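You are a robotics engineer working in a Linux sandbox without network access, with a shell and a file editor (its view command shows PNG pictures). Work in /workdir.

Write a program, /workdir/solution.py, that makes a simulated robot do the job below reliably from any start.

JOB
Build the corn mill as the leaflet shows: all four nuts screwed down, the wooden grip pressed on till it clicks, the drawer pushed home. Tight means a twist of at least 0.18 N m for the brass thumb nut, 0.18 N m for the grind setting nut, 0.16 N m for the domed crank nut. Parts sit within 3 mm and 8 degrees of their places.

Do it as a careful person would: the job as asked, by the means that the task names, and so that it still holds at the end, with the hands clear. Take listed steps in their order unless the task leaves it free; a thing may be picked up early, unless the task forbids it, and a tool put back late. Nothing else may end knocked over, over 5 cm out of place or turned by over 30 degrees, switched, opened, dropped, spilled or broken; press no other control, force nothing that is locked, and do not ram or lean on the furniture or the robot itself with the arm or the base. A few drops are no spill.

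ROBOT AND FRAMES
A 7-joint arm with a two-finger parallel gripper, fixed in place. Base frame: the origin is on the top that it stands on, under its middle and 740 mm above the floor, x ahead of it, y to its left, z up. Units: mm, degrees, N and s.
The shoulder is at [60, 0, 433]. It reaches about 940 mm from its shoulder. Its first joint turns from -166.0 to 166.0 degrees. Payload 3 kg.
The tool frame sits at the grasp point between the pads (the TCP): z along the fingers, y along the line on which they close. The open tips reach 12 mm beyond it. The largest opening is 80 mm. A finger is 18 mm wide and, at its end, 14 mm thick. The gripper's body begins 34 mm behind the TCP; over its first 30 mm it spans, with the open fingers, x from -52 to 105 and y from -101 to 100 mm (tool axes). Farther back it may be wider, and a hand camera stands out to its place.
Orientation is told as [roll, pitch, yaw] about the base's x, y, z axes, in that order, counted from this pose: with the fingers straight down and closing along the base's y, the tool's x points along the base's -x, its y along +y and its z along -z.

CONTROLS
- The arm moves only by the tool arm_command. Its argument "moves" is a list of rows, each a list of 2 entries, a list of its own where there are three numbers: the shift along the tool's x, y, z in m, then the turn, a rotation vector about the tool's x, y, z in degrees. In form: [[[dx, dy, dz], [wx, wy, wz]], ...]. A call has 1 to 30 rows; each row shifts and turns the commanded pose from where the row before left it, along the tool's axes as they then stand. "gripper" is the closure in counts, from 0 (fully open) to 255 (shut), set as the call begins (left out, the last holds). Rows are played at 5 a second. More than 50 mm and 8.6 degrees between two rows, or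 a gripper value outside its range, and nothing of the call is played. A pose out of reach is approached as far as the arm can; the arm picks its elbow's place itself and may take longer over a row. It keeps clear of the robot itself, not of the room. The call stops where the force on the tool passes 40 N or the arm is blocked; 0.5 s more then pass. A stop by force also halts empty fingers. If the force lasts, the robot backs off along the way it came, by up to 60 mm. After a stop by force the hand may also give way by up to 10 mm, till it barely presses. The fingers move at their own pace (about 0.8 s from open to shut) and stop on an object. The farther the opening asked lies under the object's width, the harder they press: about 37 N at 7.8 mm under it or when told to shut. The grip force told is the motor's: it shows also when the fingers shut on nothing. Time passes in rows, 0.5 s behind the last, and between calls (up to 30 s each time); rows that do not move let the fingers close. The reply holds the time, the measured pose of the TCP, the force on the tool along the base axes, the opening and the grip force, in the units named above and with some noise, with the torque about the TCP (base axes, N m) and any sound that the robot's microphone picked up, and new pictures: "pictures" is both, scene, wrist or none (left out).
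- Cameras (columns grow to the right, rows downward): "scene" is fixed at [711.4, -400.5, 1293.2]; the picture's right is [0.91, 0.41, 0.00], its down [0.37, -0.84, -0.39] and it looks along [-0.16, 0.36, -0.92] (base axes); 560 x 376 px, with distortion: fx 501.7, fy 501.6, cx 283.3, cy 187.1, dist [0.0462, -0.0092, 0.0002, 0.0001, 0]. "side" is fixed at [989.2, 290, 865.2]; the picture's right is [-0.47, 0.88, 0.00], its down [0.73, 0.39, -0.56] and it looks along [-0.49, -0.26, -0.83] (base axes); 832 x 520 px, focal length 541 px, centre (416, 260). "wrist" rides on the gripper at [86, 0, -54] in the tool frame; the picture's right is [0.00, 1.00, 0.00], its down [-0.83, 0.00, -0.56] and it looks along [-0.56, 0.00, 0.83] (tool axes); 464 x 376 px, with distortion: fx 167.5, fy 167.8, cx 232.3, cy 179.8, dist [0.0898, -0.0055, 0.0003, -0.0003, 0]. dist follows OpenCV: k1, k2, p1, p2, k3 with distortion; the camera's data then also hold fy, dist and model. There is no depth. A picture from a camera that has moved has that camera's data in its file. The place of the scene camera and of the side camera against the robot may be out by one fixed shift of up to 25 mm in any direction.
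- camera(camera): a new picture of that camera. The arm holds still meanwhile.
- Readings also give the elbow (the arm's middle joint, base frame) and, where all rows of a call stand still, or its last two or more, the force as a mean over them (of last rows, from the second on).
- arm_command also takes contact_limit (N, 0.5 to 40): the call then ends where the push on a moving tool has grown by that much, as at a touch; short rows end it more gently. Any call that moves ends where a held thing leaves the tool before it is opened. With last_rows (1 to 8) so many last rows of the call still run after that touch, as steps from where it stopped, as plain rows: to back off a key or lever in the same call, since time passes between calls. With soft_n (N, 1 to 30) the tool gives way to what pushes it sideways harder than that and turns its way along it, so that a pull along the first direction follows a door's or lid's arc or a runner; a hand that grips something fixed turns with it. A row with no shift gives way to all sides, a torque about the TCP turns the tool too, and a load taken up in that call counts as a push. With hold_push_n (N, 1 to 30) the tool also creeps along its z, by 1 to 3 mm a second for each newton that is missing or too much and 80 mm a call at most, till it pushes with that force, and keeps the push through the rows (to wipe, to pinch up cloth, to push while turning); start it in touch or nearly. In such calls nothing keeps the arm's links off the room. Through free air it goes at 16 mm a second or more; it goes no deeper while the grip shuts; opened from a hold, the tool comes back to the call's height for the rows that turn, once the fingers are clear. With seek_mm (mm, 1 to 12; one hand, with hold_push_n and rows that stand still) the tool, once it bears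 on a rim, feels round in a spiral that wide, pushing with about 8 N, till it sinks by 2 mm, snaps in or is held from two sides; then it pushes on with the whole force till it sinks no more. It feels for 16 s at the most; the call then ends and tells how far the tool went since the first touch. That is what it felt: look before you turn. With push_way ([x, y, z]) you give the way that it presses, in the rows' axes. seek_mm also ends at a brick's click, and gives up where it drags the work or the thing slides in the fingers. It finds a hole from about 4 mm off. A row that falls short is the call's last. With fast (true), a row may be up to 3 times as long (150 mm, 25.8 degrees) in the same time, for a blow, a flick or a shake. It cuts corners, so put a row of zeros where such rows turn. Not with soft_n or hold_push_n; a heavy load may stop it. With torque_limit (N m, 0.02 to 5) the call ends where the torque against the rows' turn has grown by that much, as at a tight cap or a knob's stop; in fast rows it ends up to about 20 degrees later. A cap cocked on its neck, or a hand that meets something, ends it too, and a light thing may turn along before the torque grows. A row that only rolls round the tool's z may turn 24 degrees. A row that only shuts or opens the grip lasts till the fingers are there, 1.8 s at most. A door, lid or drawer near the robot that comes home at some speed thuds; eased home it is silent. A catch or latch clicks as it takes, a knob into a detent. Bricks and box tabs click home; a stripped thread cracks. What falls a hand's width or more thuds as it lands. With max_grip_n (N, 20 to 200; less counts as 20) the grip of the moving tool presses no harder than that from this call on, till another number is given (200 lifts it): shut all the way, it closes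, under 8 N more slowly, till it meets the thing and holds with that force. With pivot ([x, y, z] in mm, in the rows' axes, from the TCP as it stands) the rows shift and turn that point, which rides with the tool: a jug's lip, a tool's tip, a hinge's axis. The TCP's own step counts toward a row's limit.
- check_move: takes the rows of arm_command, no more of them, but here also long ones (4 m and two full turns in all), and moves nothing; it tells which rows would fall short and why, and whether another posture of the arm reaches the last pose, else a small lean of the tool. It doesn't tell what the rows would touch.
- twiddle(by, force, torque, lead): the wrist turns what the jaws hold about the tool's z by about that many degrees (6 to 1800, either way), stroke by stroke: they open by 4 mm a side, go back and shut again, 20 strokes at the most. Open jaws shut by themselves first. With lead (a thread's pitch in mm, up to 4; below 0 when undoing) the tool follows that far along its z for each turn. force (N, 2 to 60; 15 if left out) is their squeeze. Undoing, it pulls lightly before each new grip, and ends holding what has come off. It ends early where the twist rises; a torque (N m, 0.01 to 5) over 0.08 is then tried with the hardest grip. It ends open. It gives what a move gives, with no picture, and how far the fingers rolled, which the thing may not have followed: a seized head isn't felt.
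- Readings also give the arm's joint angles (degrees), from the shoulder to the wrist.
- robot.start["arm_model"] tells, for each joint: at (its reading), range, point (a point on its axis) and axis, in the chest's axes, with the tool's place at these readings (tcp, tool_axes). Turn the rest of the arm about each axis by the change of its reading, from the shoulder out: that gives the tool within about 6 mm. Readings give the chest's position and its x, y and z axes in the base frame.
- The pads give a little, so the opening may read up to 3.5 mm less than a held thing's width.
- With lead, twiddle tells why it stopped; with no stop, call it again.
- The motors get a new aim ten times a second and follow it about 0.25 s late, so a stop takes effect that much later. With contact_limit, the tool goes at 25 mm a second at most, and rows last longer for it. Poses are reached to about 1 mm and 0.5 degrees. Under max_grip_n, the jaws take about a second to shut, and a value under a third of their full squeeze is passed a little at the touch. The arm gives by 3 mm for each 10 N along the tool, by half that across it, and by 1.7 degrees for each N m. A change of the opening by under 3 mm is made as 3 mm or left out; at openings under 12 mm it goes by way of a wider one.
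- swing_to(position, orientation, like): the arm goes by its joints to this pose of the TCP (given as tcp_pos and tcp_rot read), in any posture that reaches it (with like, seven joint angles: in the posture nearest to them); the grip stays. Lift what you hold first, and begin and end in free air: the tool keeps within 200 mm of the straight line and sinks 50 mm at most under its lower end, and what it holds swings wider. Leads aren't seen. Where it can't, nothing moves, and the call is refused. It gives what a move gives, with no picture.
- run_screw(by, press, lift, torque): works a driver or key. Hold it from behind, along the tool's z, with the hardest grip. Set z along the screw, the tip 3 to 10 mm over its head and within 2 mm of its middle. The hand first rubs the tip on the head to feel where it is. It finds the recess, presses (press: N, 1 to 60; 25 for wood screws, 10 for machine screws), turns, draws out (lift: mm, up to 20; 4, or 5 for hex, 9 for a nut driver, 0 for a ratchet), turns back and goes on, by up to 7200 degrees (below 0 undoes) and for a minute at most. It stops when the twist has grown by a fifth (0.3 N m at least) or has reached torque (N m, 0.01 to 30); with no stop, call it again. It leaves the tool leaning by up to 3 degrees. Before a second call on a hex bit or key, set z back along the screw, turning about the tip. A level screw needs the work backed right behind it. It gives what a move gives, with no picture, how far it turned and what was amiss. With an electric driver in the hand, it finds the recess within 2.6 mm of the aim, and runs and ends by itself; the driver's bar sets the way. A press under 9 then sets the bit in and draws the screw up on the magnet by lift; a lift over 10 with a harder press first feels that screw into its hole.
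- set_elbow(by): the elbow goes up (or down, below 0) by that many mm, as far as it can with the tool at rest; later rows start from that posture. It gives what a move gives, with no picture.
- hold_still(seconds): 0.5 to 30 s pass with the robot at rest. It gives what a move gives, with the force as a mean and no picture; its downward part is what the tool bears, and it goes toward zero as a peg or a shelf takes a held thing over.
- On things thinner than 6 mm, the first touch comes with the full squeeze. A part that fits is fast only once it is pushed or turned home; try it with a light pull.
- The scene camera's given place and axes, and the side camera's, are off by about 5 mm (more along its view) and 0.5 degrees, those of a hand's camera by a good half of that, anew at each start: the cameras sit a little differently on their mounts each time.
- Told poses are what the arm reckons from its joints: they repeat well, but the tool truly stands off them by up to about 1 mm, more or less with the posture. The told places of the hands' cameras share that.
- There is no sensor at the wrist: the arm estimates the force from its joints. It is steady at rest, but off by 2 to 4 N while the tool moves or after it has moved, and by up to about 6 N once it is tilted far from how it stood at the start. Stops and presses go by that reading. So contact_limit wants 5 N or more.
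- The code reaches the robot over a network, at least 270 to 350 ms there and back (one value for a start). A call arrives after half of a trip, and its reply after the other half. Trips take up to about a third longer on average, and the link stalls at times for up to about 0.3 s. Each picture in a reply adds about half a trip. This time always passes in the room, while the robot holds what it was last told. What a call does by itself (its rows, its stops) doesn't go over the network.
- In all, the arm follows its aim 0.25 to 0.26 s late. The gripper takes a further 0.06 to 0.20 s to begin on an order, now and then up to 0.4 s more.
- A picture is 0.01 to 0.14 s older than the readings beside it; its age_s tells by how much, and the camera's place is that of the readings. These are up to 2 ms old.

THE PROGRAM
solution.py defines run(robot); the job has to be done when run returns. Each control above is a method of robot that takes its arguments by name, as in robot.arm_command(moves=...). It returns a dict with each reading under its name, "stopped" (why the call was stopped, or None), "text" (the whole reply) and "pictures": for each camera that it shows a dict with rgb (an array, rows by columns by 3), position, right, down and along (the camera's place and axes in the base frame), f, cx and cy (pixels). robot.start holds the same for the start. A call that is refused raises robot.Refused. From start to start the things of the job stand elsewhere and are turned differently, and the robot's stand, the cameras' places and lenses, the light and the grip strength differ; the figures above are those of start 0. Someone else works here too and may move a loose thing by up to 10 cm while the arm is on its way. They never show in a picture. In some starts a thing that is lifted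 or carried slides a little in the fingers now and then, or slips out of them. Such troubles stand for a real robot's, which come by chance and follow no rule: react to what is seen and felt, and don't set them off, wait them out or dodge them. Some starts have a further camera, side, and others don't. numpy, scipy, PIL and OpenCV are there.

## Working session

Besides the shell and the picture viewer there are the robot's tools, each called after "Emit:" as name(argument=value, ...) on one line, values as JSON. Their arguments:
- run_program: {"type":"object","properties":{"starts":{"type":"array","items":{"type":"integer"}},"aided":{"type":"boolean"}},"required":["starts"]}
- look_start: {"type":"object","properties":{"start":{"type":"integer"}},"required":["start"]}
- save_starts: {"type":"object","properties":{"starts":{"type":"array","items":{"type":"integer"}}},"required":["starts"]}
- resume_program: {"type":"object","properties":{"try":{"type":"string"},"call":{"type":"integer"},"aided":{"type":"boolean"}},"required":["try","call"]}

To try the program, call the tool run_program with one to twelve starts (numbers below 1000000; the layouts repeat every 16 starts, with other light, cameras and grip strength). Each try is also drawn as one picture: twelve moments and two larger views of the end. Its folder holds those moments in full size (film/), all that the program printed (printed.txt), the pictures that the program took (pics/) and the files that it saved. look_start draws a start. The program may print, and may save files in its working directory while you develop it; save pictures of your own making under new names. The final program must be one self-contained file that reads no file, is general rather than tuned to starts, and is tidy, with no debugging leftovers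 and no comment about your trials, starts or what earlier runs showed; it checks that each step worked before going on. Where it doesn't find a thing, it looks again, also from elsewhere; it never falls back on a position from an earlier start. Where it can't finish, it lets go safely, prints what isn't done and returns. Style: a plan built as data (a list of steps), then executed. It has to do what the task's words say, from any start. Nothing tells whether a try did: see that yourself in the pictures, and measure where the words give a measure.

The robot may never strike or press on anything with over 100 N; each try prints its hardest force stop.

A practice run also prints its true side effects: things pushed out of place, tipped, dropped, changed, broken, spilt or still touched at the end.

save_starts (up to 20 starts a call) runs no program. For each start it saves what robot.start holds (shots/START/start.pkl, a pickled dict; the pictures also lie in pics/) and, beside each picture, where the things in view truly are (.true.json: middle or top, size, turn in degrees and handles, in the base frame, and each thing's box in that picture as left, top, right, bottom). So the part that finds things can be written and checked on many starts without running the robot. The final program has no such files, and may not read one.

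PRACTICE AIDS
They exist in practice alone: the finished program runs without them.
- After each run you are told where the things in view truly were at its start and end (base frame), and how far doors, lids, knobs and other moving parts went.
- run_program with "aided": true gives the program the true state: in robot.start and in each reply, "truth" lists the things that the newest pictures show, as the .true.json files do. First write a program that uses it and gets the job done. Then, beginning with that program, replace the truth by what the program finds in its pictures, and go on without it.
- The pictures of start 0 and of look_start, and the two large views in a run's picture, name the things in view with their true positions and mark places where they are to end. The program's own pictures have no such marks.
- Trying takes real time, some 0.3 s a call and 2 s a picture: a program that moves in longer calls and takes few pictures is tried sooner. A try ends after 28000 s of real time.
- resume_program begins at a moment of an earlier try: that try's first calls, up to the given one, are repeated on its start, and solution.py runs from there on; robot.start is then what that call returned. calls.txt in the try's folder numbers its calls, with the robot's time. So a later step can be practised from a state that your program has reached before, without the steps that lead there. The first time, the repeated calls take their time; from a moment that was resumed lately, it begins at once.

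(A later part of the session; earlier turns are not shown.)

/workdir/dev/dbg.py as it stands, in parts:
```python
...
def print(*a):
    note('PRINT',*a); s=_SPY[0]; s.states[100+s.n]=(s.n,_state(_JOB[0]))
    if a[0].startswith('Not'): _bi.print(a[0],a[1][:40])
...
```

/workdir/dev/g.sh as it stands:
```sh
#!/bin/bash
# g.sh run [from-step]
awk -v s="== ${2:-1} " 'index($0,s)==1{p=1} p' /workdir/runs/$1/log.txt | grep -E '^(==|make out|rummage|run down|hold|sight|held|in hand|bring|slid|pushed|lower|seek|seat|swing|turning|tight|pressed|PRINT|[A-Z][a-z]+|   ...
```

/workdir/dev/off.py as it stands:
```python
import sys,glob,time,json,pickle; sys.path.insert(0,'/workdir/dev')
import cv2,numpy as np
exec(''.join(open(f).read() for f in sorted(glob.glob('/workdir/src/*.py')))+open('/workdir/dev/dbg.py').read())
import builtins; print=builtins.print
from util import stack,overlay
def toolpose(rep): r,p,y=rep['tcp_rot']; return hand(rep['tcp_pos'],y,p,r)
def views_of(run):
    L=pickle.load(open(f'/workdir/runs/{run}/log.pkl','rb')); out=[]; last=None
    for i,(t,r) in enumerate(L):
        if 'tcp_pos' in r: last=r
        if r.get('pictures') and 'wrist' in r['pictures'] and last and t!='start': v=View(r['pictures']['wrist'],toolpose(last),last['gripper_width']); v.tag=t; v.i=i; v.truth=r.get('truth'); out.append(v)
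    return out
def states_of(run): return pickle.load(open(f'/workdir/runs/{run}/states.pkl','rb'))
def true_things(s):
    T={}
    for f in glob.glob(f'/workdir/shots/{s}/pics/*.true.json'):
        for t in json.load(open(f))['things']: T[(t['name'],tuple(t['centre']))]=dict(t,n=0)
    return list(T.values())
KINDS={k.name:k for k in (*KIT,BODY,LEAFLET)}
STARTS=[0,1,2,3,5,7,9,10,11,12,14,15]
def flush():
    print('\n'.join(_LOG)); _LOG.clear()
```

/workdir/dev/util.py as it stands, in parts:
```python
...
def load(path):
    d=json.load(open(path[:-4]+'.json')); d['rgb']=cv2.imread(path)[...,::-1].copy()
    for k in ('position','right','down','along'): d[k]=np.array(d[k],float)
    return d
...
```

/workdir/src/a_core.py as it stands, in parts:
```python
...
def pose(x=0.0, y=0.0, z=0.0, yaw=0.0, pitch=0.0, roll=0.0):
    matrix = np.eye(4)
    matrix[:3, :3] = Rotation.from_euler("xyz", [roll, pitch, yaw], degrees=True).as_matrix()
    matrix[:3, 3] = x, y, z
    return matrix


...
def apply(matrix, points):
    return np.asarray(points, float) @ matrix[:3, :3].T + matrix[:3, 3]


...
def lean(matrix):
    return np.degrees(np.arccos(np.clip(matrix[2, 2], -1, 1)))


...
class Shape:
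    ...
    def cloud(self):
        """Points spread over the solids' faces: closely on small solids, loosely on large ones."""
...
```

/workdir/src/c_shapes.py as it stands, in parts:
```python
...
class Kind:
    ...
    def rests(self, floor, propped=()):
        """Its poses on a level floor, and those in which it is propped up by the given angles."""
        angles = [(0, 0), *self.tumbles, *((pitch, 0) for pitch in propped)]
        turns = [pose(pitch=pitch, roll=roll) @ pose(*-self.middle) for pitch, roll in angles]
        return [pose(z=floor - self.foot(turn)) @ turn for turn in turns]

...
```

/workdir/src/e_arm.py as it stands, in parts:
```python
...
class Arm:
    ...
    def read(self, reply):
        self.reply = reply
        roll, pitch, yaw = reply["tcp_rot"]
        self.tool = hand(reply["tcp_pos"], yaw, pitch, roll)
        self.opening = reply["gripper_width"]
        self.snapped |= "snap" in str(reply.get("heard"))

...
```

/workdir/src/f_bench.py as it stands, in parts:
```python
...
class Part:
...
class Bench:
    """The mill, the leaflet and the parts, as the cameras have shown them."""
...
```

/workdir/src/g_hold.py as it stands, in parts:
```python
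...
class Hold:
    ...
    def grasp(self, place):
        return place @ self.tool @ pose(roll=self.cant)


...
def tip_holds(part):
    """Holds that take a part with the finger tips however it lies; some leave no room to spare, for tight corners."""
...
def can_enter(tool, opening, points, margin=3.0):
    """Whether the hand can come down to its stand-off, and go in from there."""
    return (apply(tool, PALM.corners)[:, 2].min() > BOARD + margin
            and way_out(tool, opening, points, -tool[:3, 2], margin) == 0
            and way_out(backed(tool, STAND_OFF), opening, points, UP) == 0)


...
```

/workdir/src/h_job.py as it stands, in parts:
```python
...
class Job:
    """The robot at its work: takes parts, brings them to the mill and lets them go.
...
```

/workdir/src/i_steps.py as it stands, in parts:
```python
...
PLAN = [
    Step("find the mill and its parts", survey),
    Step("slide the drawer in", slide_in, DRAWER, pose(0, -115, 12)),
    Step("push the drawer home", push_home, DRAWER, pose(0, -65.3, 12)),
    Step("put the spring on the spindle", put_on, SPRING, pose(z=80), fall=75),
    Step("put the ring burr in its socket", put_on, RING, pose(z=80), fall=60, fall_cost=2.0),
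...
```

```bash
cd /workdir && grep -n -B6 -A3 -E "passed|40 N|blocked" runs/019_start9/log.txt | cut -c1-230 | head -60
```

```text
94-landed [-0.1,0.1,0.4] [0.2,-0.1,-0.1]
95-#49 camera camera=wrist
96-rummage [(np.float64(0.23),[766.0,-141.0,26.0]),(np.float64(0.23),[780.0,-152.0,27.0]),(np.float64(0.21),[779.0,-155.0,26.0]),(np.float64(0.21),[779.0,-141.0,28.0]),(np.float64(0.2),[780.0,-156.0,25.0]),(np.float64(0.2),[792.0,
97-#50 arm17  t122 p[771.6,-140.8,121.2] r[-0.6,-0.1,-71.6] F[4.0,-1.2,22.4] M-0.06 w79.3 g0.1 j7 63 ez540
98-landed [5.2,0.1,13.7] [0.6,-0.1,0.3]
99-#51 arm2 gripper=0 t123 p[771.6,-140.8,121.4] r[-0.7,0.0,-71.1] F[1.3,1.8,4.4] M-0.06 w79.9 g0.1 j7 62 ez540
100:     > stopped in row 2: the force on the tool passed its limit at 44 N (the readings are from after the stop); the commanded pose is now the measured one
101:PRINT put the hopper on its studs: the arm did not get there (stopped in row 2: the force on the tool passed its limit at 44 N (the readings are from after the stop); the commanded pose is now the measured one)
102-#52 arm3  t125 p[771.5,-140.7,121.6] r[-0.4,0.0,-71.1] F[1.1,2.1,4.8] M-0.07 w79.9 g0.0 j7 62 ez541
103-#53 arm14 contact_limit=15 t128 p[771.1,-140.2,190.1] r[-0.1,-0.1,-71.1] F[1.3,0.3,-1.7] M-0.01 w79.9 g0.1 j7 62 ez582
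104-#54 arm4  t130 p[744.3,-135.6,259.1] r[-0.1,-0.1,-71.1] F[2.7,-1.3,0.4] M0.11 w79.9 g0.1 j7 62 ez636
--
128-#69 camera camera=wrist
129-#70 arm4 gripper=0 t158 p[730.8,-89.5,230.7] r[-0.4,-0.3,-7.5] F[0.3,0.3,-1.3] M0.14 w79.9 g0.1 j7 11 ez634
130-landed [0.5,-0.4,0.8] [0.2,-0.2,0.1]
131-#71 camera camera=wrist
132-rummage [(np.float64(0.22),[793.0,-148.0,28.0]),(np.float64(0.22),[801.0,-147.0,24.0]),(np.float64(0.21),[792.0,-145.0,28.0]),(np.float64(0.2),[775.0,-149.0,26.0]),(np.float64(0.2),[802.0,-163.0,24.0]),(np.float64(0.2),[789.0,
133-#72 arm17  t174 p[770.6,-143.6,121.5] r[-0.2,0.1,-71.2] F[-0.2,-1.7,0.0] M0.22 w79.9 g0.0 j7 64 ez541
134:     > stopped in row 17: the force on the tool passed its limit at 40 N (the readings are from after the stop); the commanded pose is now the measured one
135:PRINT put the hopper on its studs: the arm did not get there (stopped in row 17: the force on the tool passed its limit at 40 N (the readings are from after the stop); the commanded pose is now the measured one)
136-#73 arm3  t176 p[770.7,-143.3,121.7] r[0.0,0.1,-71.2] F[-0.5,-1.4,-0.8] M0.21 w79.9 g0.1 j7 64 ez541
137-#74 arm14 contact_limit=15 t179 p[770.2,-143.5,190.8] r[0.0,0.1,-71.2] F[1.5,-0.9,-0.7] M0.12 w79.9 g0.2 j7 64 ez582
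138-#75 arm4  t181 p[745.7,-138.4,259.7] r[0.0,0.1,-71.2] F[1.5,-0.9,-1.7] M0.07 w79.9 g0.1 j7 63 ez634
--
162-#90 camera camera=wrist
163-#91 arm4 gripper=0 t209 p[730.5,-89.0,229.3] r[-0.1,0.1,-6.9] F[-1.0,-1.1,-0.2] M0.15 w79.9 g0.0 j7 -31 ez559
164-landed [0.2,0.1,-0.6] [-0.1,0.2,-0.5]
165-#92 camera camera=wrist
166-rummage [(np.float64(0.22),[791.0,-147.0,29.0]),(np.float64(0.22),[767.0,-139.0,26.0]),(np.float64(0.21),[791.0,-147.0,29.0]),(np.float64(0.2),[800.0,-163.0,24.0]),(np.float64(0.2),[787.0,-146.0,26.0]),(np.float64(0.19),[789.0
167-#93 arm18  t226 p[777.4,-144.5,112.4] r[-1.4,-0.1,-71.8] F[1.7,0.9,2.3] M0.14 w79.9 g0.0 j7 34 ez446
168:     > stopped in row 18: the force on the tool passed its limit at 54 N (the readings are from after the stop); the commanded pose is now the measured one
169:PRINT put the hopper on its studs: the arm did not get there (stopped in row 18: the force on the tool passed its limit at 54 N (the readings are from after the stop); the commanded pose is now the measured one)
170-#94 arm3  t227 p[778.0,-144.1,114.7] r[-0.8,-0.3,-71.8] F[2.0,-0.6,-0.7] M0.18 w79.9 g0.1 j7 34 ez448
171-#95 arm14 contact_limit=15 t231 p[778.9,-143.4,184.9] r[-0.8,-0.3,-71.7] F[0.4,-0.7,0.0] M-0.09 w79.9 g0.0 j7 34 ez484
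172-#96 arm4  t232 p[744.8,-136.8,262.6] r[-0.8,-0.3,-71.8] F[1.0,0.9,-1.0] M0.27 w79.9 g0.2 j7 31 ez537
```

```bash
cd /workdir && dev/g.sh 019_start9 6 200 | head -40; grep -E "^(leaflet|calib|found)" runs/019_start9/log.txt; ls runs/019_start9 runs/019_start9/film; cat dev/lv.py
```

```text
== 6 put the hopper on its studs cpu18
hold 44 0 11 [759.0,-12.0,57.0,98.0,0.0,0.0] 0.0 to [496.0,-15.0,161.0,114.0,0.0,0.0] [0.0,0.0,118.0] yaw 0.0 lean 0.0
sight hopper 0.73 [1.2,0.6,0.0,0.0,0.0,0.3] TRUE[-0.8,1.2,0.0] y-0
sight hopper 0.59 [0.1,-0.1,0.0,0.0,0.0,-0.1] TRUE[-0.8,1.1,0.0] y-0
held 4.3 [0.0,-0.2,0.2,0.1,-0.2,-0.1]
PRINT put the hopper on its studs: the hopper slipped out
rummage [(np.float64(0.23),[766.0,-141.0,26.0]),(np.float64(0.23),[780.0,-152.0,27.0]),(np.float64(0.21),[779.0,-155.0,26.0]),(np.float64(0.21),[779.0,-141.0,28.0]),(np.float64(0.2),[780.0,-156.0,25.0
     > stopped in row 2: the force on the tool passed its limit at 44 N (the readings are from after the stop); the commanded pose is now the measured one
PRINT put the hopper on its studs: the arm did not get there (stopped in row 2: the force on the tool passed its limit at 44 N (the readings are from after the stop); the commanded pose is now the mea
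rummage [(np.float64(0.22),[793.0,-148.0,28.0]),(np.float64(0.22),[801.0,-147.0,24.0]),(np.float64(0.21),[792.0,-145.0,28.0]),(np.float64(0.2),[775.0,-149.0,26.0]),(np.float64(0.2),[802.0,-163.0,24.0]
     > stopped in row 17: the force on the tool passed its limit at 40 N (the readings are from after the stop); the commanded pose is now the measured one
PRINT put the hopper on its studs: the arm did not get there (stopped in row 17: the force on the tool passed its limit at 40 N (the readings are from after the stop); the commanded pose is now the me
rummage [(np.float64(0.22),[791.0,-147.0,29.0]),(np.float64(0.22),[767.0,-139.0,26.0]),(np.float64(0.21),[791.0,-147.0,29.0]),(np.float64(0.2),[800.0,-163.0,24.0]),(np.float64(0.2),[787.0,-146.0,26.0]
     > stopped in row 18: the force on the tool passed its limit at 54 N (the readings are from after the stop); the commanded pose is now the measured one
PRINT put the hopper on its studs: the arm did not get there (stopped in row 18: the force on the tool passed its limit at 54 N (the readings are from after the stop); the commanded pose is now the me
rummage [(np.float64(0.42),[787.0,-138.0,34.0]),(np.float64(0.36),[787.0,-139.0,33.0]),(np.float64(0.31),[787.0,-139.0,33.0]),(np.float64(0.29),[788.0,-140.0,32.0]),(np.float64(0.25),[780.0,-139.0,26.
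make out hopper 0.43 [(0.72,4),(0.41,0)] col 0.84 [787.7,-139.1,13.0] yaw 9.6 lean 4.1 TRUE[-1.7,1.1,-8.0] y0 tilt4
hold 36 0 10 [704.0,-9.0,54.0,48.0,0.0,-4.0] 0.0 to [503.0,-10.0,161.0,49.0,0.0,0.0] [0.0,0.0,118.0] yaw 180.0 lean 0.0
sight hopper 0.75 [0.1,0.0,0.0,-0.0,0.0,0.0] TRUE[-1.7,1.1,-8.0] y0 tilt4
sight hopper 0.75 [-0.0,0.0,-0.0,-0.1,-0.1,0.0] TRUE[-1.7,1.1,-8.0] y0 tilt4
held 3.4 [0.4,0.2,0.3,0.2,-0.2,-0.2]
in hand 0.77 [-0.7,0.8,0.0,0.2,0.1,0.2] TRUE[-0.1,2.0,0.3] y-0 TRUE[0.7,1.3,0.3] y-0
sight mill 0.71 [-0.2,0.2,0.0,0.0,0.0,0.1] TRUE[-0.7,0.8,0.0] y0
lower [-0.0,-0.6,130.9] yaw 179.8 lean 0.4 TRUE[0.6,1.2,-1.9] y0 tilt1
in hand 0.77 [-0.1,-0.2,0.2,0.0,0.0,-0.1] TRUE[0.6,1.2,-1.9] y0 tilt1 TRUE[0.6,1.4,-2.0] y0 tilt1
sight mill 0.62 [0.2,-0.3,0.0,0.0,0.0,0.3] TRUE[-0.5,0.6,0.0] y-0
     > stopped in row 6: the force on the tool changed by as much as was asked; the commanded pose now lies on the row's line,as far along as the tool got
lower [-0.2,-0.5,125.7] yaw 179.8 lean 0.2 TRUE[0.6,1.0,-0.7] y-0
in hand 0.78 [0.5,0.2,0.2,0.0,-0.3,0.0] TRUE[0.8,0.6,-0.8] y-0 TRUE[0.3,0.3,-0.9] y-0
sight mill 0.63 [-0.1,-0.3,0.0,0.0,0.0,0.1] TRUE[-0.5,0.2,0.0] y-0
lower [0.5,0.1,118.0] yaw 179.8 lean 0.2 TRUE[0.2,0.4,-2.0] y-0 tilt1
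sight mill 0.67 [0.8,0.4,0.0,0.0,0.0,-0.7] TRUE[0.3,0.7,0.0] y0
seat hopper 0.75 [-0.6,-0.2,0.7,0.1,-0.1,0.7] TRUE[0.5,0.7,0.0] y0
== 7 set the first thumb nut on its stud cpu96
hold 108 0 5 [283.0,-5.0,24.0,35.0,0.0,0.0] 0.0 to [460.0,-17.0,131.0,56.0,0.0,0.0] [83.1,0.0,115.0] yaw 180.0 lean 0.0
sight thumb nut 0.84 [-1.6,2.0,0.0,0.0,0.0,0.0] TRUE[0.2,-0.1,0.0]
sight thumb nut 0.87 [-0.1,-0.1,0.0,0.0,0.0,0.0] TRUE[0.3,-0.0,0.0]
held 25.4 [0.2,0.1,-0.4,-0.1,-0.2,-0.1]
PRINT set the first thumb nut on its stud: the thumb nut slipped out
rummage [(np.float64(0.64),[369.0,-36.0,15.0]),(np.float64(0.44),[369.0,-36.0,19.0]),(np.float64(0.42),[368.0,-36.0,16.0]),(np.float64(0.42),[370.0,-36.0,22.0]),(np.float64(0.41),[369.0,-40.0,18.0]),(
calibration [583.3,-121.6,0.0] yaw -171.2 lean 0.0 [0.69,0.63] [2.14,-0.73,-5.13,-0.03,0.29,0.11]
leaflet 0.35 [46.3,141.6,0.0] yaw -15.2 lean 0.0
found hopper 0.43 TRUE[-2.1,0.7,0.0] y-0
found drawer 0.54 TRUE[-1.2,0.8,0.0] y-0
found crank 0.41 TRUE[-0.8,1.8,0.0] y-0
found cone burr 0.71 TRUE[-0.7,1.2,0.0]
found ring burr 0.56 TRUE[-1.3,0.7,0.0] y-0
found grind nut 0.58 TRUE[-1.3,1.4,0.0]
found wooden grip 0.61 TRUE[-0.2,1.7,0.0]
found thumb nut 0.52 TRUE[-1.6,2.3,0.0]
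found thumb nut 0.58 TRUE[-1.4,1.9,0.0]
found spring 0.56 TRUE[-1.0,1.5,0.0]
found domed nut 0.37 TRUE[-1.9,1.0,0.0]
runs/019_start9:
calls.txt
film
film.png
log.pkl
log.txt
pics
printed.txt
solution.py
states.pkl

runs/019_start9/film:
00_0s.png
01_32s.png
02_66s.png
03_122s.png
04_155s.png
05_207s.png
06_269s.png
07_350s.png
08_437s.png
09_624s.png
10_774s.png
11_926s.png
# lv.py run:calls[,calls] ...  [box=x0,y0,x1,y1] [sc=1] [cols=4]  -> t.png ; calls may be 'all' or a tag prefix
exec(open('/workdir/dev/off.py').read())
o=dict(x.split('=') for x in sys.argv[1:] if '=' in x); box=list(map(int,o.get('box','0,0,464,376').split(','))); sc=float(o.get('sc',1)); cols=int(o.get('cols',4)); ims=[]
for a in sys.argv[1:]:
    if '=' in a: continue
    run,sel=a.split(':'); sel=sel.split(','); V=views_of(run)
    for v in V:
        if 'all' in sel or str(v.i) in sel or any(t in v.tag for t in sel if not t.lstrip('-').isdigit()) or any(t.startswith('-') and v is V[int(t)] for t in sel):
            c=cv2.resize(v.rgb[box[1]:box[3],box[0]:box[2],::-1][::-1,::-1],None,fx=sc,fy=sc,interpolation=cv2.INTER_CUBIC); c=(255*(c/255.)**.75).astype(np.uint8).copy()
            cv2.putText(c,f'{run[4:]} #{v.i}',(4,14),0,.5,(255,255,0),1); ims.append(c)
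cv2.imwrite('/workdir/dev/t.png',stack([stack(ims[i:i+cols]) for i in range(0,len(ims),cols)],0))
```

View /workdir/runs/019_start9/film/03_122s.png

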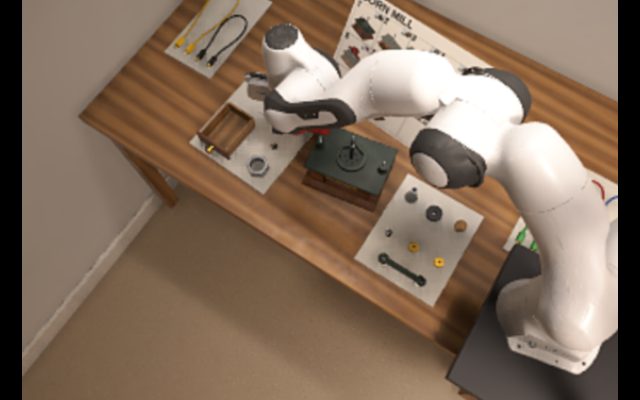

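```bash
cd /workdir && cat dev/off.py; python3 - <<'E'
import pickle
L=pickle.load(open('runs/019_start9/log.pkl','rb'))
for i in (50,51,72,93):
    r=L[i][1]; print(i,r['tcp_pos'],r['wrist_force'],r['moment'])
print([ (t['name'],t['centre'],t['yaw'],t['size']) for t in L[0][1]['truth'] if 'leaf' in t['name'] or 'board' in t['name'] or 'body' in t['name']])
print([t['name'] for t in L[0][1]['truth']])
E
```

```text
import sys,glob,time,json,pickle; sys.path.insert(0,'/workdir/dev')
import cv2,numpy as np
exec(''.join(open(f).read() for f in sorted(glob.glob('/workdir/src/*.py')))+open('/workdir/dev/dbg.py').read())
import builtins; print=builtins.print
from util import stack,overlay
def toolpose(rep): r,p,y=rep['tcp_rot']; return hand(rep['tcp_pos'],y,p,r)
def views_of(run):
    L=pickle.load(open(f'/workdir/runs/{run}/log.pkl','rb')); out=[]; last=None
    for i,(t,r) in enumerate(L):
        if 'tcp_pos' in r: last=r
        if r.get('pictures') and 'wrist' in r['pictures'] and last and t!='start': v=View(r['pictures']['wrist'],toolpose(last),last['gripper_width']); v.tag=t; v.i=i; v.truth=r.get('truth'); out.append(v)
    return out
def states_of(run): return pickle.load(open(f'/workdir/runs/{run}/states.pkl','rb'))
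def true_things(s):
    T={}
    for f in glob.glob(f'/workdir/shots/{s}/pics/*.true.json'):
        for t in json.load(open(f))['things']: T[(t['name'],tuple(t['centre']))]=dict(t,n=0)
    return list(T.values())
KINDS={k.name:k for k in (*KIT,BODY,LEAFLET)}
STARTS=[0,1,2,3,5,7,9,10,11,12,14,15]
def flush():
    print('\n'.join(_LOG)); _LOG.clear()
50 [771.6, -140.8, 121.2] [4.0, -1.2, 22.4] [0.08, 0.8, -0.06]
51 [771.6, -140.8, 121.4] [1.3, 1.8, 4.4] [-0.2, 0.07, -0.06]
72 [770.6, -143.6, 121.5] [-0.2, -1.7, 0.0] [0.28, -0.11, 0.22]
93 [777.4, -144.5, 112.4] [1.7, 0.9, 2.3] [-0.07, -0.1, 0.14]
[('corn mill body', [582.0, -116.0, 96.0], -171.0, [200.0, 160.0, 192.0]), ('corn mill leaflet', [556.0, -363.0, 133.0], 174.0, [420.0, 193.0, 265.0]), ('mill crank board', [341.0, -56.0, 9.0], 179.0, [220.0, 270.0, 18.0])]
['corn mill body', 'meal drawer', 'burr spring', 'ring burr', 'cone burr', 'mill hopper', 'mill crank', 'brass thumb nut', 'brass thumb nut', 'grind setting nut', 'domed crank nut', 'wooden crank grip', 'corn mill leaflet', 'mill crank board']
```

```bash
cd /workdir && python3 - <<'E'
import pickle
L=pickle.load(open('runs/019_start0/log.pkl','rb'))
prev=None
for i,(t,r) in enumerate(L):
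    if 'joint angles' in r:
        j=r['joint angles']
        if prev is None or abs(j[2]-prev)>12 or i in(142,):
            print(i,t[:22],r['tcp_pos'],j,r['elbow']); prev=j[2]
print([(a['range']) for a in L[0][1]['arm_model']['joints']] if 'joints' in L[0][1]['arm_model'] else L[0][1]['arm_model'])
E
grep -l "swi0" runs/*/log.txt; grep -h -E "swi0|swing_to" runs/01[6-9]*/log.txt | cut -c1-200 | head -20
```

```text
0 start [517.3, 213.6, 298.1] [24.3, 3.9, 0.8, 135.4, -0.1, 40.7, 25.1] [153.9, 44.0, 742.9]
1 find the mill and its  [525.6, -101.4, 319.9] [4.3, -2.9, -16.7, 140.0, -1.0, 42.8, 0.7] [125.0, -19.0, 753.2]
7 find the mill and its  [529.4, -88.0, 224.7] [-14.6, 9.7, 3.8, 142.1, -1.6, 28.1, -109.4] [191.0, -29.1, 731.1]
13 find the mill and its  [356.6, -22.6, 229.8] [-27.2, -18.8, 30.2, 173.7, 23.0, 24.5, -195.1] [48.2, 52.9, 755.1]
21 slide the drawer in [793.1, 59.8, 117.9] [-0.3, 58.4, 6.6, 75.4, -7.6, 46.5, 95.8] [371.9, 7.9, 529.0]
37 push the drawer home [486.9, 73.1, 109.8] [17.2, 25.3, -9.0, 144.9, -34.5, 11.0, 118.3] [262.8, 49.1, 684.0]
40 push the drawer home [492.0, 53.5, 110.0] [32.4, 27.1, -21.2, 146.7, -5.9, 7.6, 95.1] [255.1, 89.1, 678.8]
41 push the drawer home [495.9, 37.5, 245.3] [40.7, 1.7, -35.6, 149.3, 2.2, 29.5, 79.2] [148.8, 12.8, 746.9]
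45 put the spring on the  [332.4, -7.4, 91.8] [27.2, 25.5, -9.5, 156.1, 108.0, 4.2, -119.7] [252.9, 83.9, 683.0]
52 put the spring on the  [528.7, -91.9, 220.5] [41.5, 16.9, -49.8, 140.7, 25.9, 31.1, -73.7] [208.9, 46.9, 719.9]
55 put the spring on the  [529.4, -90.6, 162.3] [31.7, 25.9, -37.4, 138.4, 38.2, 25.8, -82.7] [254.0, 61.0, 689.0]
57 put the spring on the  [529.8, -90.7, 232.7] [44.0, 14.9, -52.5, 141.0, 22.4, 31.9, -71.4] [199.0, 42.9, 725.0]
60 put the ring burr in i [478.9, -139.8, 259.7] [46.7, -0.6, -65.4, 148.4, -0.3, 31.9, -63.0] [136.0, -29.2, 749.1]
62 put the ring burr in i [572.4, -171.8, 379.1] [-1.8, 2.1, -16.8, 124.0, 0.6, 54.1, -45.8] [150.1, -27.0, 746.1]
85 put the cone burr on t [341.0, -121.5, 130.1] [-19.0, 12.9, 3.0, 168.3, 27.3, -1.3, -73.4] [204.0, -45.1, 723.1]
92 put the cone burr on t [529.1, -89.7, 259.4] [9.1, 5.1, -19.7, 141.8, 2.9, 33.3, -57.4] [168.1, -11.0, 741.0]
124 set the first thumb nu [261.5, -12.8, 95.0] [83.2, 37.6, -48.8, 169.1, 117.8, 31.5, -110.7] [150.1, 226.8, 650.0]
128 set the first thumb nu [261.3, -13.8, 23.7] [76.4, 55.4, -36.2, 160.2, 131.6, 40.2, -115.6] [177.0, 278.0, 557.9]
131 set the first thumb nu [448.3, -112.5, 156.1] [64.5, 44.5, -67.3, 147.3, 76.4, 41.2, -81.4] [234.0, 188.1, 636.0]
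139 set the first thumb nu [382.3, -130.2, 245.7] [89.9, 40.8, -100.3, 160.5, 60.2, 47.7, -78.3] [141.0, 195.0, 682.0]
142 screw the first thumb  [560.3, -202.4, 380.0] [60.3, 36.1, -91.0, 121.7, 40.5, 65.5, -73.4] [222.9, 119.9, 689.0]
144 screw the first thumb  [450.6, -111.6, 164.2] [53.9, 28.6, -58.6, 149.2, 59.8, 27.9, -121.9] [228.0, 110.9, 689.9]
195 screw the first thumb  [410.5, -171.1, 245.9] [79.4, 23.9, -98.2, 155.3, 42.9, 36.3, -113.9] [162.0, 100.1, 727.0]
199 set the second thumb n [544.8, -237.0, 379.8] [-23.3, 1.9, -2.7, 124.1, -0.5, 54.1, -44.4] [144.1, -40.0, 746.0]
217 set the second thumb n [192.6, -19.8, 24.1] [-25.1, 39.8, 10.4, 168.0, 19.6, 1.8, -185.2] [306.1, -98.8, 624.0]
220 set the second thumb n [610.5, -69.2, 180.9] [-5.6, 36.0, -7.0, 103.9, 21.5, 67.9, -159.9] [309.8, -34.9, 640.9]
{'at': [24.28, 3.93, 0.76, 135.41, -0.09, 40.68, 25.11], 'range': [[-164.0, 164.0], [-99.0, 99.0], [-164.0, 164.0], [6.0, 174.0], [-164.0, 164.0], [-33.0, 179.0], [-209.0, 119.0]], 'point': [[60.0, 0.0, 0.0], [60.0, 0.0, 0.0], [79.8, 8.9, 315.3], [154.3, 43.7, 309.6], [437.7, 176.3, 72.1], [437.7, 176.3, 72.1], [517.3, 213.6, -34.9]], 'axis': [[0.0, 0.0, 1.0], [-0.4111, 0.9116, 0.0], [0.0625, 0.0282, 0.9976], [-0.4231, 0.9061, 0.0009], [0.5901, 0.2763, -0.7586], [-0.4243, 0.9055, -0.0002], [-0.0002, -0.0002, -1.0]], 'slides': [False, False, False, False, False, False, False], 'tcp': [517.3, 213.6, -134.9], 'tool_axes': [[-1.0, 0.0001, 0.0002], [0.0001, 1.0, -0.0002], [-0.0002, -0.0002, -1.0]]}
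runs/018_start0/log.txt
runs/018_start1/log.txt
runs/018_start11/log.txt
runs/018_start12/log.txt
runs/018_start14/log.txt
runs/018_start15/log.txt
runs/018_start2/log.txt
runs/018_start9/log.txt
runs/019_start0/log.txt
runs/019_start1/log.txt
runs/019_start12/log.txt
runs/019_start14/log.txt
runs/019_start5/log.txt
runs/019_start9/log.txt
#66 swi0 position=[540.1,-9.7,379.1] orientation=[0.1,0.1,43.9] like=[-1.32,0.0,0.0,125.0,0.0,35.0,-45.0] t155 p[540.4,-9.7,379.0] r[0.2,-0.1,43.9] F[-0.3,0.1,0.6] M0.08 w79.7 g0.1 j7 -45 ez757
#21 swi0 position=[658.3,-48.4,379.9] orientation=[0.2,-0.1,40.4] like=[-4.57,0.0,0.0,125.0,0.0,35.0,-45.0] t56 p[658.5,-48.8,380.3] r[0.3,-0.4,40.3] F[-1.6,1.8,-0.5] M0.04 w80.1 g0.0 j7 -45 ez726
#107 swi0 position=[540.6,22.4,380.1] orientation=[0.1,0.0,47.6] like=[2.7,0.0,0.0,125.0,0.0,35.0,-45.0] t234 p[541.0,22.3,380.5] r[-0.1,0.1,47.5] F[0.4,0.1,1.6] M-0.09 w79.9 g0.0 j7 -45 ez757
#156 swi0 position=[477.7,-237.3,380.0] orientation=[0.1,0.0,15.7] like=[-29.61,0.0,0.0,125.0,0.0,35.0,-45.0] t342 p[477.5,-237.5,380.0] r[0.0,0.0,15.7] F[-0.1,-0.8,0.9] M-0.13 w80.1 g0.0 j7 -45 ez757
#63 swi0 position=[218.0,-454.2,380.7] orientation=[0.1,-0.1,-25.9] like=[-70.94,0.0,0.0,125.0,0.0,35.0,-45.0] t138 p[217.8,-454.1,380.7] r[0.1,0.1,-26.0] F[0.3,0.0,0.8] M-0.05 w79.9 g0.0 j7 -45 ez757
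#112 swi0 position=[319.3,-405.4,380.4] orientation=[-0.1,0.0,-12.4] like=[-57.53,0.0,0.0,125.0,0.0,35.0,-45.0] t236 p[319.1,-405.8,379.9] r[0.1,0.1,-12.6] F[1.2,1.5,-1.1] M-0.04 w79.9 g0.1 j7 -45 ez7
#40 swi0 position=[515.4,-153.9,380.6] orientation=[0.2,-0.3,26.2] like=[-18.59,0.0,0.0,125.0,0.0,35.0,-45.0] t91 p[515.2,-153.5,380.0] r[0.0,-0.2,26.2] F[-0.8,-0.2,1.8] M0.02 w79.4 g0.0 j7 -45 ez757
#51 swi0 position=[535.4,-65.4,380.3] orientation=[-0.2,0.0,37.5] like=[-7.81,0.0,0.0,125.0,0.0,35.0,-45.0] t115 p[535.3,-65.0,380.3] r[-0.2,-0.1,37.3] F[-0.5,1.7,1.9] M-0.16 w45.2 g0.3 j7 -45 ez757
#98 swi0 position=[540.3,-14.5,379.4] orientation=[0.0,-0.2,43.1] like=[-1.7,0.0,0.0,125.0,0.0,35.0,-45.0] t215 p[540.3,-14.8,379.6] r[0.1,-0.1,43.1] F[-0.5,1.5,0.2] M-0.09 w80.2 g0.0 j7 -45 ez757
#146 swi0 position=[449.3,-281.8,380.0] orientation=[0.1,0.1,9.2] like=[-35.88,0.0,0.0,125.0,0.0,35.0,-45.0] t318 p[449.4,-282.1,380.3] r[0.0,0.2,9.2] F[0.1,0.9,-0.3] M-0.18 w80.2 g0.0 j7 -45 ez757
#109 swi0 position=[523.0,-127.7,379.8] orientation=[0.2,0.1,29.5] like=[-15.46,0.0,0.0,125.0,0.0,35.0,-45.0] t234 p[523.2,-127.6,379.7] r[0.0,-0.1,29.4] F[-0.4,-0.3,-1.3] M-0.18 w80.0 g0.1 j7 -45 ez7
#112 swi0 position=[298.0,-417.8,380.0] orientation=[0.0,-0.2,-15.5] like=[-60.32,0.0,0.0,125.0,0.0,35.0,-45.0] t236 p[298.0,-417.6,379.9] r[0.0,-0.4,-15.6] F[-0.1,-0.4,1.6] M-0.04 w79.8 g0.0 j7 -45 e
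#84 swi0 position=[520.1,-138.3,380.4] orientation=[0.0,0.0,28.4] like=[-16.82,0.0,0.0,125.0,0.0,35.0,-45.0] t184 p[520.3,-138.4,380.6] r[-0.2,0.0,28.5] F[2.3,-1.2,-1.8] M0.2 w80.0 g0.0 j7 -45 ez757
#154 swi0 position=[483.9,-225.1,379.6] orientation=[0.1,-0.2,16.9] like=[-27.98,0.0,0.0,125.0,0.0,35.0,-45.0] t328 p[483.9,-225.2,379.4] r[0.1,-0.3,16.8] F[1.9,0.2,-0.9] M0.06 w80.0 g0.1 j7 -45 ez757
#62 swi0 position=[572.1,-171.8,379.6] orientation=[0.1,0.0,26.7] like=[-18.58,0.0,0.0,125.0,0.0,35.0,-45.0] t148 p[572.4,-171.8,379.1] r[0.0,0.2,26.8] F[-0.5,0.6,-0.1] M-0.07 w80.0 g0.0 j7 -46 ez746
#143 swing_to REFUSED it found no way there; nothing moved
#199 swi0 position=[544.8,-237.0,379.6] orientation=[-0.1,0.3,18.9] like=[-26.02,0.0,0.0,125.0,0.0,35.0,-45.0] t466 p[544.8,-237.0,379.8] r[-0.3,0.4,18.8] F[-0.8,0.5,-1.4] M0.04 w80.0 g0.0 j7 -44 ez74
#21 swi0 position=[598.4,-42.7,380.3] orientation=[-0.2,0.3,40.3] like=[-4.57,0.0,0.0,125.0,0.0,35.0,-45.0] t58 p[598.5,-42.1,380.3] r[-0.2,0.5,40.1] F[-1.5,1.6,0.8] M0.1 w80.1 g0.0 j7 -44 ez746
#149 swi0 position=[579.1,-147.5,380.9] orientation=[0.1,-0.3,29.0] like=[-15.87,0.0,0.0,125.0,0.0,35.0,-45.0] t363 p[579.2,-147.2,380.3] r[0.2,-0.1,28.9] F[-2.2,1.1,0.1] M-0.04 w80.1 g0.0 j7 -45 ez74
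#190 swi0 position=[183.0,-524.6,380.7] orientation=[-0.1,0.0,-31.8] like=[-76.67,0.0,0.0,125.0,0.0,35.0,-45.0] t494 p[182.9,-524.5,380.6] r[-0.2,-0.1,-31.8] F[0.0,-0.2,-0.2] M-0.22 w79.9 g0.0 j7 -45 
```

```bash
cd /workdir && cat dev/ed.py; cat dev/t23.py; for s in 12 5 14; do echo "--- $s"; dev/g.sh 019_start$s 0 150 | grep -E "^(==|DROPPED|make out|PRINT|hold)" | uniq | tail -n 22 | head -n 14; done; grep -h DROPPED runs/019*/log.txt
```

```text
def edit(p,*pairs):
    p='/workdir/'+p; s=open(p).read()
    for a,b in pairs:
        assert s.count(a)==1,(p,a,s.count(a)); s=s.replace(a,b)
    open(p,'w').write(s)
def swap(p,a,b,new):
    p='/workdir/'+p; s=open(p).read(); i=s.index(a); j=s.index(b,i+1) if b else len(s); open(p,'w').write(s[:i]+new+s[j:])
# make_out + planning on the drop samples
__name__='x'; exec(open('/workdir/dev/t16.py').read())
for i in eval(sys.argv[1]):
    d,k,R,C,oth=sample(i); t=time.time(); c=np.array(d['L'][0][0]); S=CACHE[f"018_start{d['s']}"][1]
    job=Job.__new__(Job); b=job.bench=Bench(None); b.parts=[Part(KINDS[n],p,f) for n,p,f in S[d['k']][1]['parts']]; b.mill=b.parts[0]
    b.spots=spots_between([Part(KINDS[n],p) for n,p,f in S[sorted(S)[1]][1]['parts'][2:]])
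    part=Part(k,pose(*(c+(4,-5,2)-k.middle)),views=C,stray=True); b.parts.append(part)
    m,part.place=b.make_out(part); t1=time.time(); step=[s for s in PLAN if s.kind is k][0]
    ready=lean(part.place)<(35 if k.period>=180 else 8); O=ready and job.ways_to_seat(part,step); how='seat'
    if not O: O=job.ways_to_stand_up(part); how='stand'
    o=easiest_first(O)[0] if O else None
    print(i,k.name[:6],d['L'][0][1],'->',round(lean(part.place)),round(m,2),(part.middle[:3,3]-c).round().astype(int).tolist(),how,len(O),o and (round(o[0]),round(tilt(o[1].grasp(part.place))),round(lean(o[2]))),len(b.spots),f'{t1-t:.0f}+{time.time()-t1:.0f}s',flush=True)
--- 12
PRINT set the domed nut on the spindle: the domed nut did not get there
make out domed nut 0.32 [(0.63,57),(0.57,108),(0.52,60),(0.68,170),(0.63,10),(0.79,0)] col 0.41 [138.5,-336.7,8.0] yaw 38.8 lean 0.0 TRUE[-0.5,-0.3,0.
hold 56 0 5 [346.0,-77.0,22.0,26.0,0.0,0.0] 0.0 to [561.0,-69.0,198.0,36.0,0.0,0.0] [0.0,0.0,184.0] yaw -90.0 lean 0.0
make out domed nut 0.26 [(0.8,8),(0.68,169),(0.72,31),(0.8,10),(0.77,18),(0.77,0)] col 0.44 [138.7,-336.7,8.0] yaw 38.4 lean 0.0 TRUE[-0.7,-0.3,0.0]
== 15 screw the domed nut down cpu165
== 16 straighten the crank cpu167
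== 17 set the grip on the crank's pin cpu169
hold 156 0 7 [292.0,-95.0,36.0,35.0,0.0,0.0] 0.0 to [628.0,-77.0,208.0,44.0,0.0,0.0] [0.0,104.5,180.0] yaw -120.0 lean 0.0
make out wooden grip 0.22 [(0.59,77),(0.46,81),(0.42,17),(0.47,86),(0.55,70),(0.4,0)] col 0.93 [177.1,-570.5,9.2] yaw -129.1 lean 76.9 TRUE[-13.1,-14.
PRINT set the grip on the crank's pin: the wooden grip does not sit on its seat
PRINT set the grip on the crank's pin: the hand cannot get at the wooden grip
make out wooden grip 0.19 [(0.46,70),(0.54,74),(0.53,71),(0.43,88),(0.48,21),(0.33,0)] col 0.79 [174.6,-571.0,9.6] yaw -110.5 lean 74.3 TRUE[-10.6,-14
PRINT set the grip on the crank's pin: the hand cannot get at the wooden grip
make out wooden grip 0.21 [(0.57,75),(0.49,27),(0.55,76),(0.41,88),(0.34,90),(0.35,0)] col 0.8 [174.6,-570.9,8.4] yaw -112.4 lean 75.3 TRUE[-10.6,-14.
--- 5
hold 28 0 11 [410.0,-2.0,14.0,-27.0,0.0,0.0] 0.0 to [531.0,-14.0,161.0,47.0,0.0,0.0] [0.0,0.0,147.0] yaw -120.0 lean 0.0
make out spring 0.21 [(0.27,58),(0.27,83),(0.27,83),(0.27,83),(0.2,20),(0.11,0)] col 0.79 [437.5,-4.8,-0.3] yaw 0.1 lean 83.0 TRUE[33.5,-6.2,-2.7] til
PRINT put the spring on the spindle: the spring lies otherwise than it seemed to
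hold 33 0 225 [386.0,-1.0,13.0,179.0,-15.0,3.0] 0.0 to [223.0,-18.0,26.0,18.0,-15.0,49.0] [305.0,-74.3,11.8] yaw 14.3 lean 29.0
PRINT put the spring on the spindle: the spring is no longer where it was
make out spring 0.28 [(0.52,10),(0.53,36),(0.47,86),(0.49,90),(0.53,18),(0.49,0)] col 0.91 [470.8,-9.2,0.0] yaw -64.0 lean 0.0 TRUE[0.2,-1.8,-3.0] til
hold 30 0 11 [411.0,-1.0,14.0,-33.0,0.0,0.0] 0.0 to [531.0,-14.0,161.0,47.0,0.0,0.0] [0.0,0.0,147.0] yaw 180.0 lean 0.0
make out spring 0.25 [(0.4,85),(0.42,90),(0.26,82),(0.28,68),(0.47,5),(0.45,0)] col 0.69 [469.7,-9.5,0.0] yaw 128.7 lean 0.0 TRUE[1.3,-1.5,-3.0] tilt9
PRINT put the spring on the spindle: the jaws did not get hold of the spring
make out spring 0.23 [(0.35,77),(0.57,62),(0.33,75),(0.56,0)] col 0.56 [470.6,-12.4,0.0] yaw 141.3 lean 0.0 TRUE[0.4,1.4,-3.0] tilt90
hold 22 0 41 [411.0,-2.0,16.0,-7.0,-2.0,-15.0] 0.0 to [531.0,-14.0,161.0,47.0,11.0,-10.0] [0.0,0.0,144.6] yaw 0.0 lean 0.0
make out spring 0.19 [(0.52,11),(0.2,55),(0.24,77),(0.2,26),(0.2,70),(0.48,0)] col 0.52 [470.6,-12.3,0.0] yaw 141.4 lean 0.0 TRUE[0.4,1.3,-3.0] tilt90
make out spring 0.17 [(0.62,53),(0.56,15),(0.64,44),(0.53,81),(0.62,40),(0.52,0)] col 0.0 [571.0,-132.6,83.3] yaw -140.6 lean 44.4 TRUE[-8.0,-7.4,-6.3
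PRINT put the spring on the spindle: the spring does not sit on its seat
--- 14
make out hopper 0.06 [(0.24,8),(0.23,56),(0.19,1),(0.27,54),(0.2,25),(0.17,0)] col 0.08 [455.3,-210.8,84.5] yaw -93.2 lean 54.1 TRUE[356.7,170.8,-96.5
PRINT put the hopper on its studs: the hopper does not sit on its seat
make out hopper 0.1 [(0.18,1),(0.19,2),(0.2,2),(0.2,24),(0.18,63),(0.18,0)] col 0.66 [806.7,-32.2,8.0] yaw 142.4 lean 0.0 TRUE[1.3,3.2,-7.0] y14 tilt1
make out hopper 0.08 [(0.34,24),(0.31,16),(0.24,3),(0.31,54),(0.23,7),(0.2,0)] col 0.09 [632.4,-128.4,149.2] yaw 142.1 lean 24.4 TRUE[175.6,99.4,-148.
make out hopper 0.19 [(0.6,12),(0.38,4),(0.45,14),(0.36,0)] col 0.99 [810.5,-25.6,14.2] yaw 155.4 lean 12.4 TRUE[-2.5,-3.4,-13.2] y1 tilt13
hold 36 0 19 [719.0,0.0,59.0,35.0,10.0,-7.0] 0.0 to [464.0,-11.0,161.0,71.0,0.0,0.0] [0.0,0.0,118.0] yaw 0.0 lean 0.0
== 7 set the first thumb nut on its stud cpu162
hold 106 0 6 [246.0,-8.0,24.0,38.0,0.0,0.0] 0.0 to [425.0,-15.0,131.0,45.0,0.0,0.0] [83.1,0.0,115.0] yaw 180.0 lean 0.0
make out thumb nut 0.24 [(0.74,29),(0.75,28),(0.74,27),(0.57,162),(0.73,32),(0.57,0)] col 0.75 [446.4,-103.7,2.3] yaw 162.5 lean 28.4 TRUE[-3.4,-1.3,-
PRINT set the first thumb nut on its stud: the thumb nut does not sit on its seat
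PRINT set the first thumb nut on its stud: the hand cannot get at the thumb nut
make out thumb nut 0.34 [(0.85,26),(0.87,26),(0.87,24),(0.87,26),(0.87,26),(0.54,0)] col 0.8 [446.1,-103.9,1.6] yaw -162.8 lean 26.3 TRUE[-3.1,-1.1,-6
PRINT set the first thumb nut on its stud: the hand cannot get at the thumb nut
make out thumb nut 0.33 [(0.86,22),(0.86,24),(0.86,21),(0.64,156),(0.87,22),(0.54,0)] col 0.77 [445.3,-104.2,1.2] yaw 104.9 lean 22.5 TRUE[-2.3,-0.8,-
DROPPED drawer 8 12 [631.0,124.0,69.0]
DROPPED spring 2 8 [505.0,-33.0,121.0]
DROPPED ring burr 6 9 [612.0,-89.0,207.0]
DROPPED cone burr 3 8 [506.0,-109.0,141.0]
DROPPED crank 10 16 [274.0,-449.0,175.0]
DROPPED domed nut 5 12 [332.0,-574.0,145.0]
DROPPED wooden grip 8 13 [161.0,-565.0,151.0]
DROPPED hopper 6 10 [611.0,-112.0,207.0]
DROPPED thumb nut 4 7 [463.0,-105.0,141.0]
DROPPED spring 2 8 [500.0,-66.0,112.0]
DROPPED hopper 4 10 [715.0,-143.0,187.0]
DROPPED thumb nut 2 8 [407.0,-56.0,75.0]
DROPPED grind nut 7 10 [565.0,-124.0,207.0]
```

```bash
cd /workdir && cp -r src /tmp/src_v4 && cat > dev/t24.py <<'E'
# accessibility map: t24.py STEP
exec(open('/workdir/dev/off.py').read())
S=states_of('019_start0'); rng=np.random.default_rng(0)
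def world(k):
    P=[Part(KINDS[n],p,f) for n,p,f in S[1][1]['parts']]; M=P[0].place; left=P[2:]; out=P[:2]; seen={}
    for st in PLAN[1:k]:
        if st.action in (put_on,put_on_studs,slide_in):
            p=[q for q in left if q.kind is st.kind][0]; left.remove(p); out.append(p); seen[st.kind]=p
        seen[st.kind].place=M@st.seat; seen[st.kind].fitted=True
    part=[q for q in left if q.kind is PLAN[k].kind][0]
    job=Job.__new__(Job); b=job.bench=Bench(None); b.parts=out+left; b.mill=b.parts[0]; return job,part
def ok(job,part):
    pts=job.bench.cloud(part.place,part)
    H=list(tip_holds(part)); H=[H[i] for i in rng.permutation(len(H))]; H.sort(key=lambda h:h.margin)
    return any(can_enter(h.grasp(part.place),h.opening,pts,h.margin) for h in H if h.margin==0)
if __name__=='__main__':
  for k in eval(sys.argv[1]):
    job,part=world(k); K=part.kind; M=job.bench.mill.place; print(K.name)
    for rest in K.rests(0)[:2]:
        for name,f in (('side',lambda d,u:(100+d,u)),('front',lambda d,u:(u,-85-d)),('back',lambda d,u:(u,75+d))):
            row=''
            for d in (0,8,16,24):
                for u in (-75,-50,-25,0,25,50,75):
                    R=pose(yaw=rng.uniform(0,360))@rest; c=apply(R,K.shape.corners); r={'side':-c[:,0].min(),'front':c[:,1].max(),'back':-c[:,1].min()}[name]
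                    part.place=M@pose(*f(d+r,u))@R; row+='.' if ok(job,part) else 'X'
                row+=' '
            print(round(lean(rest)),name,row,flush=True)
E
python3 -c "
exec(open('/workdir/dev/off.py').read())
import glob
for r in sorted(glob.glob('runs/019*')): print([l for l in open(r+'/log.txt') if l.startswith('leaflet')][0].strip())"; time python3 dev/t24.py "[7]"
```

```text
leaflet 0.38 [-12.8,144.6,0.0] yaw -14.7 lean 0.0
leaflet 0.33 [66.6,113.3,0.0] yaw -7.8 lean 0.0
leaflet 0.28 [-24.1,160.8,0.0] yaw -18.2 lean 0.0
leaflet 0.35 [3.9,129.7,0.0] yaw 3.6 lean 0.0
leaflet 0.37 [30.9,121.8,0.0] yaw -3.2 lean 0.0
leaflet 0.35 [46.3,141.6,0.0] yaw -15.2 lean 0.0
thumb nut
0 side ..XXXXX ...X.XX .....XX .....XX 
0 front ....... ....... ....... ....... 
0 back .XXXXXX ..XXXXX ..XXXXX ..XXXXX 
90 side .XXXXXX X...XXX .XXXXXX ....X.X 
90 front ..X.... ..X.X.. ..X...X ...X... 
90 back XXXXXXX XXXXXXX X.XXXXX .X.XXXX 
real	0m38.517s
user	1m13.383s
sys	0m0.036s
```

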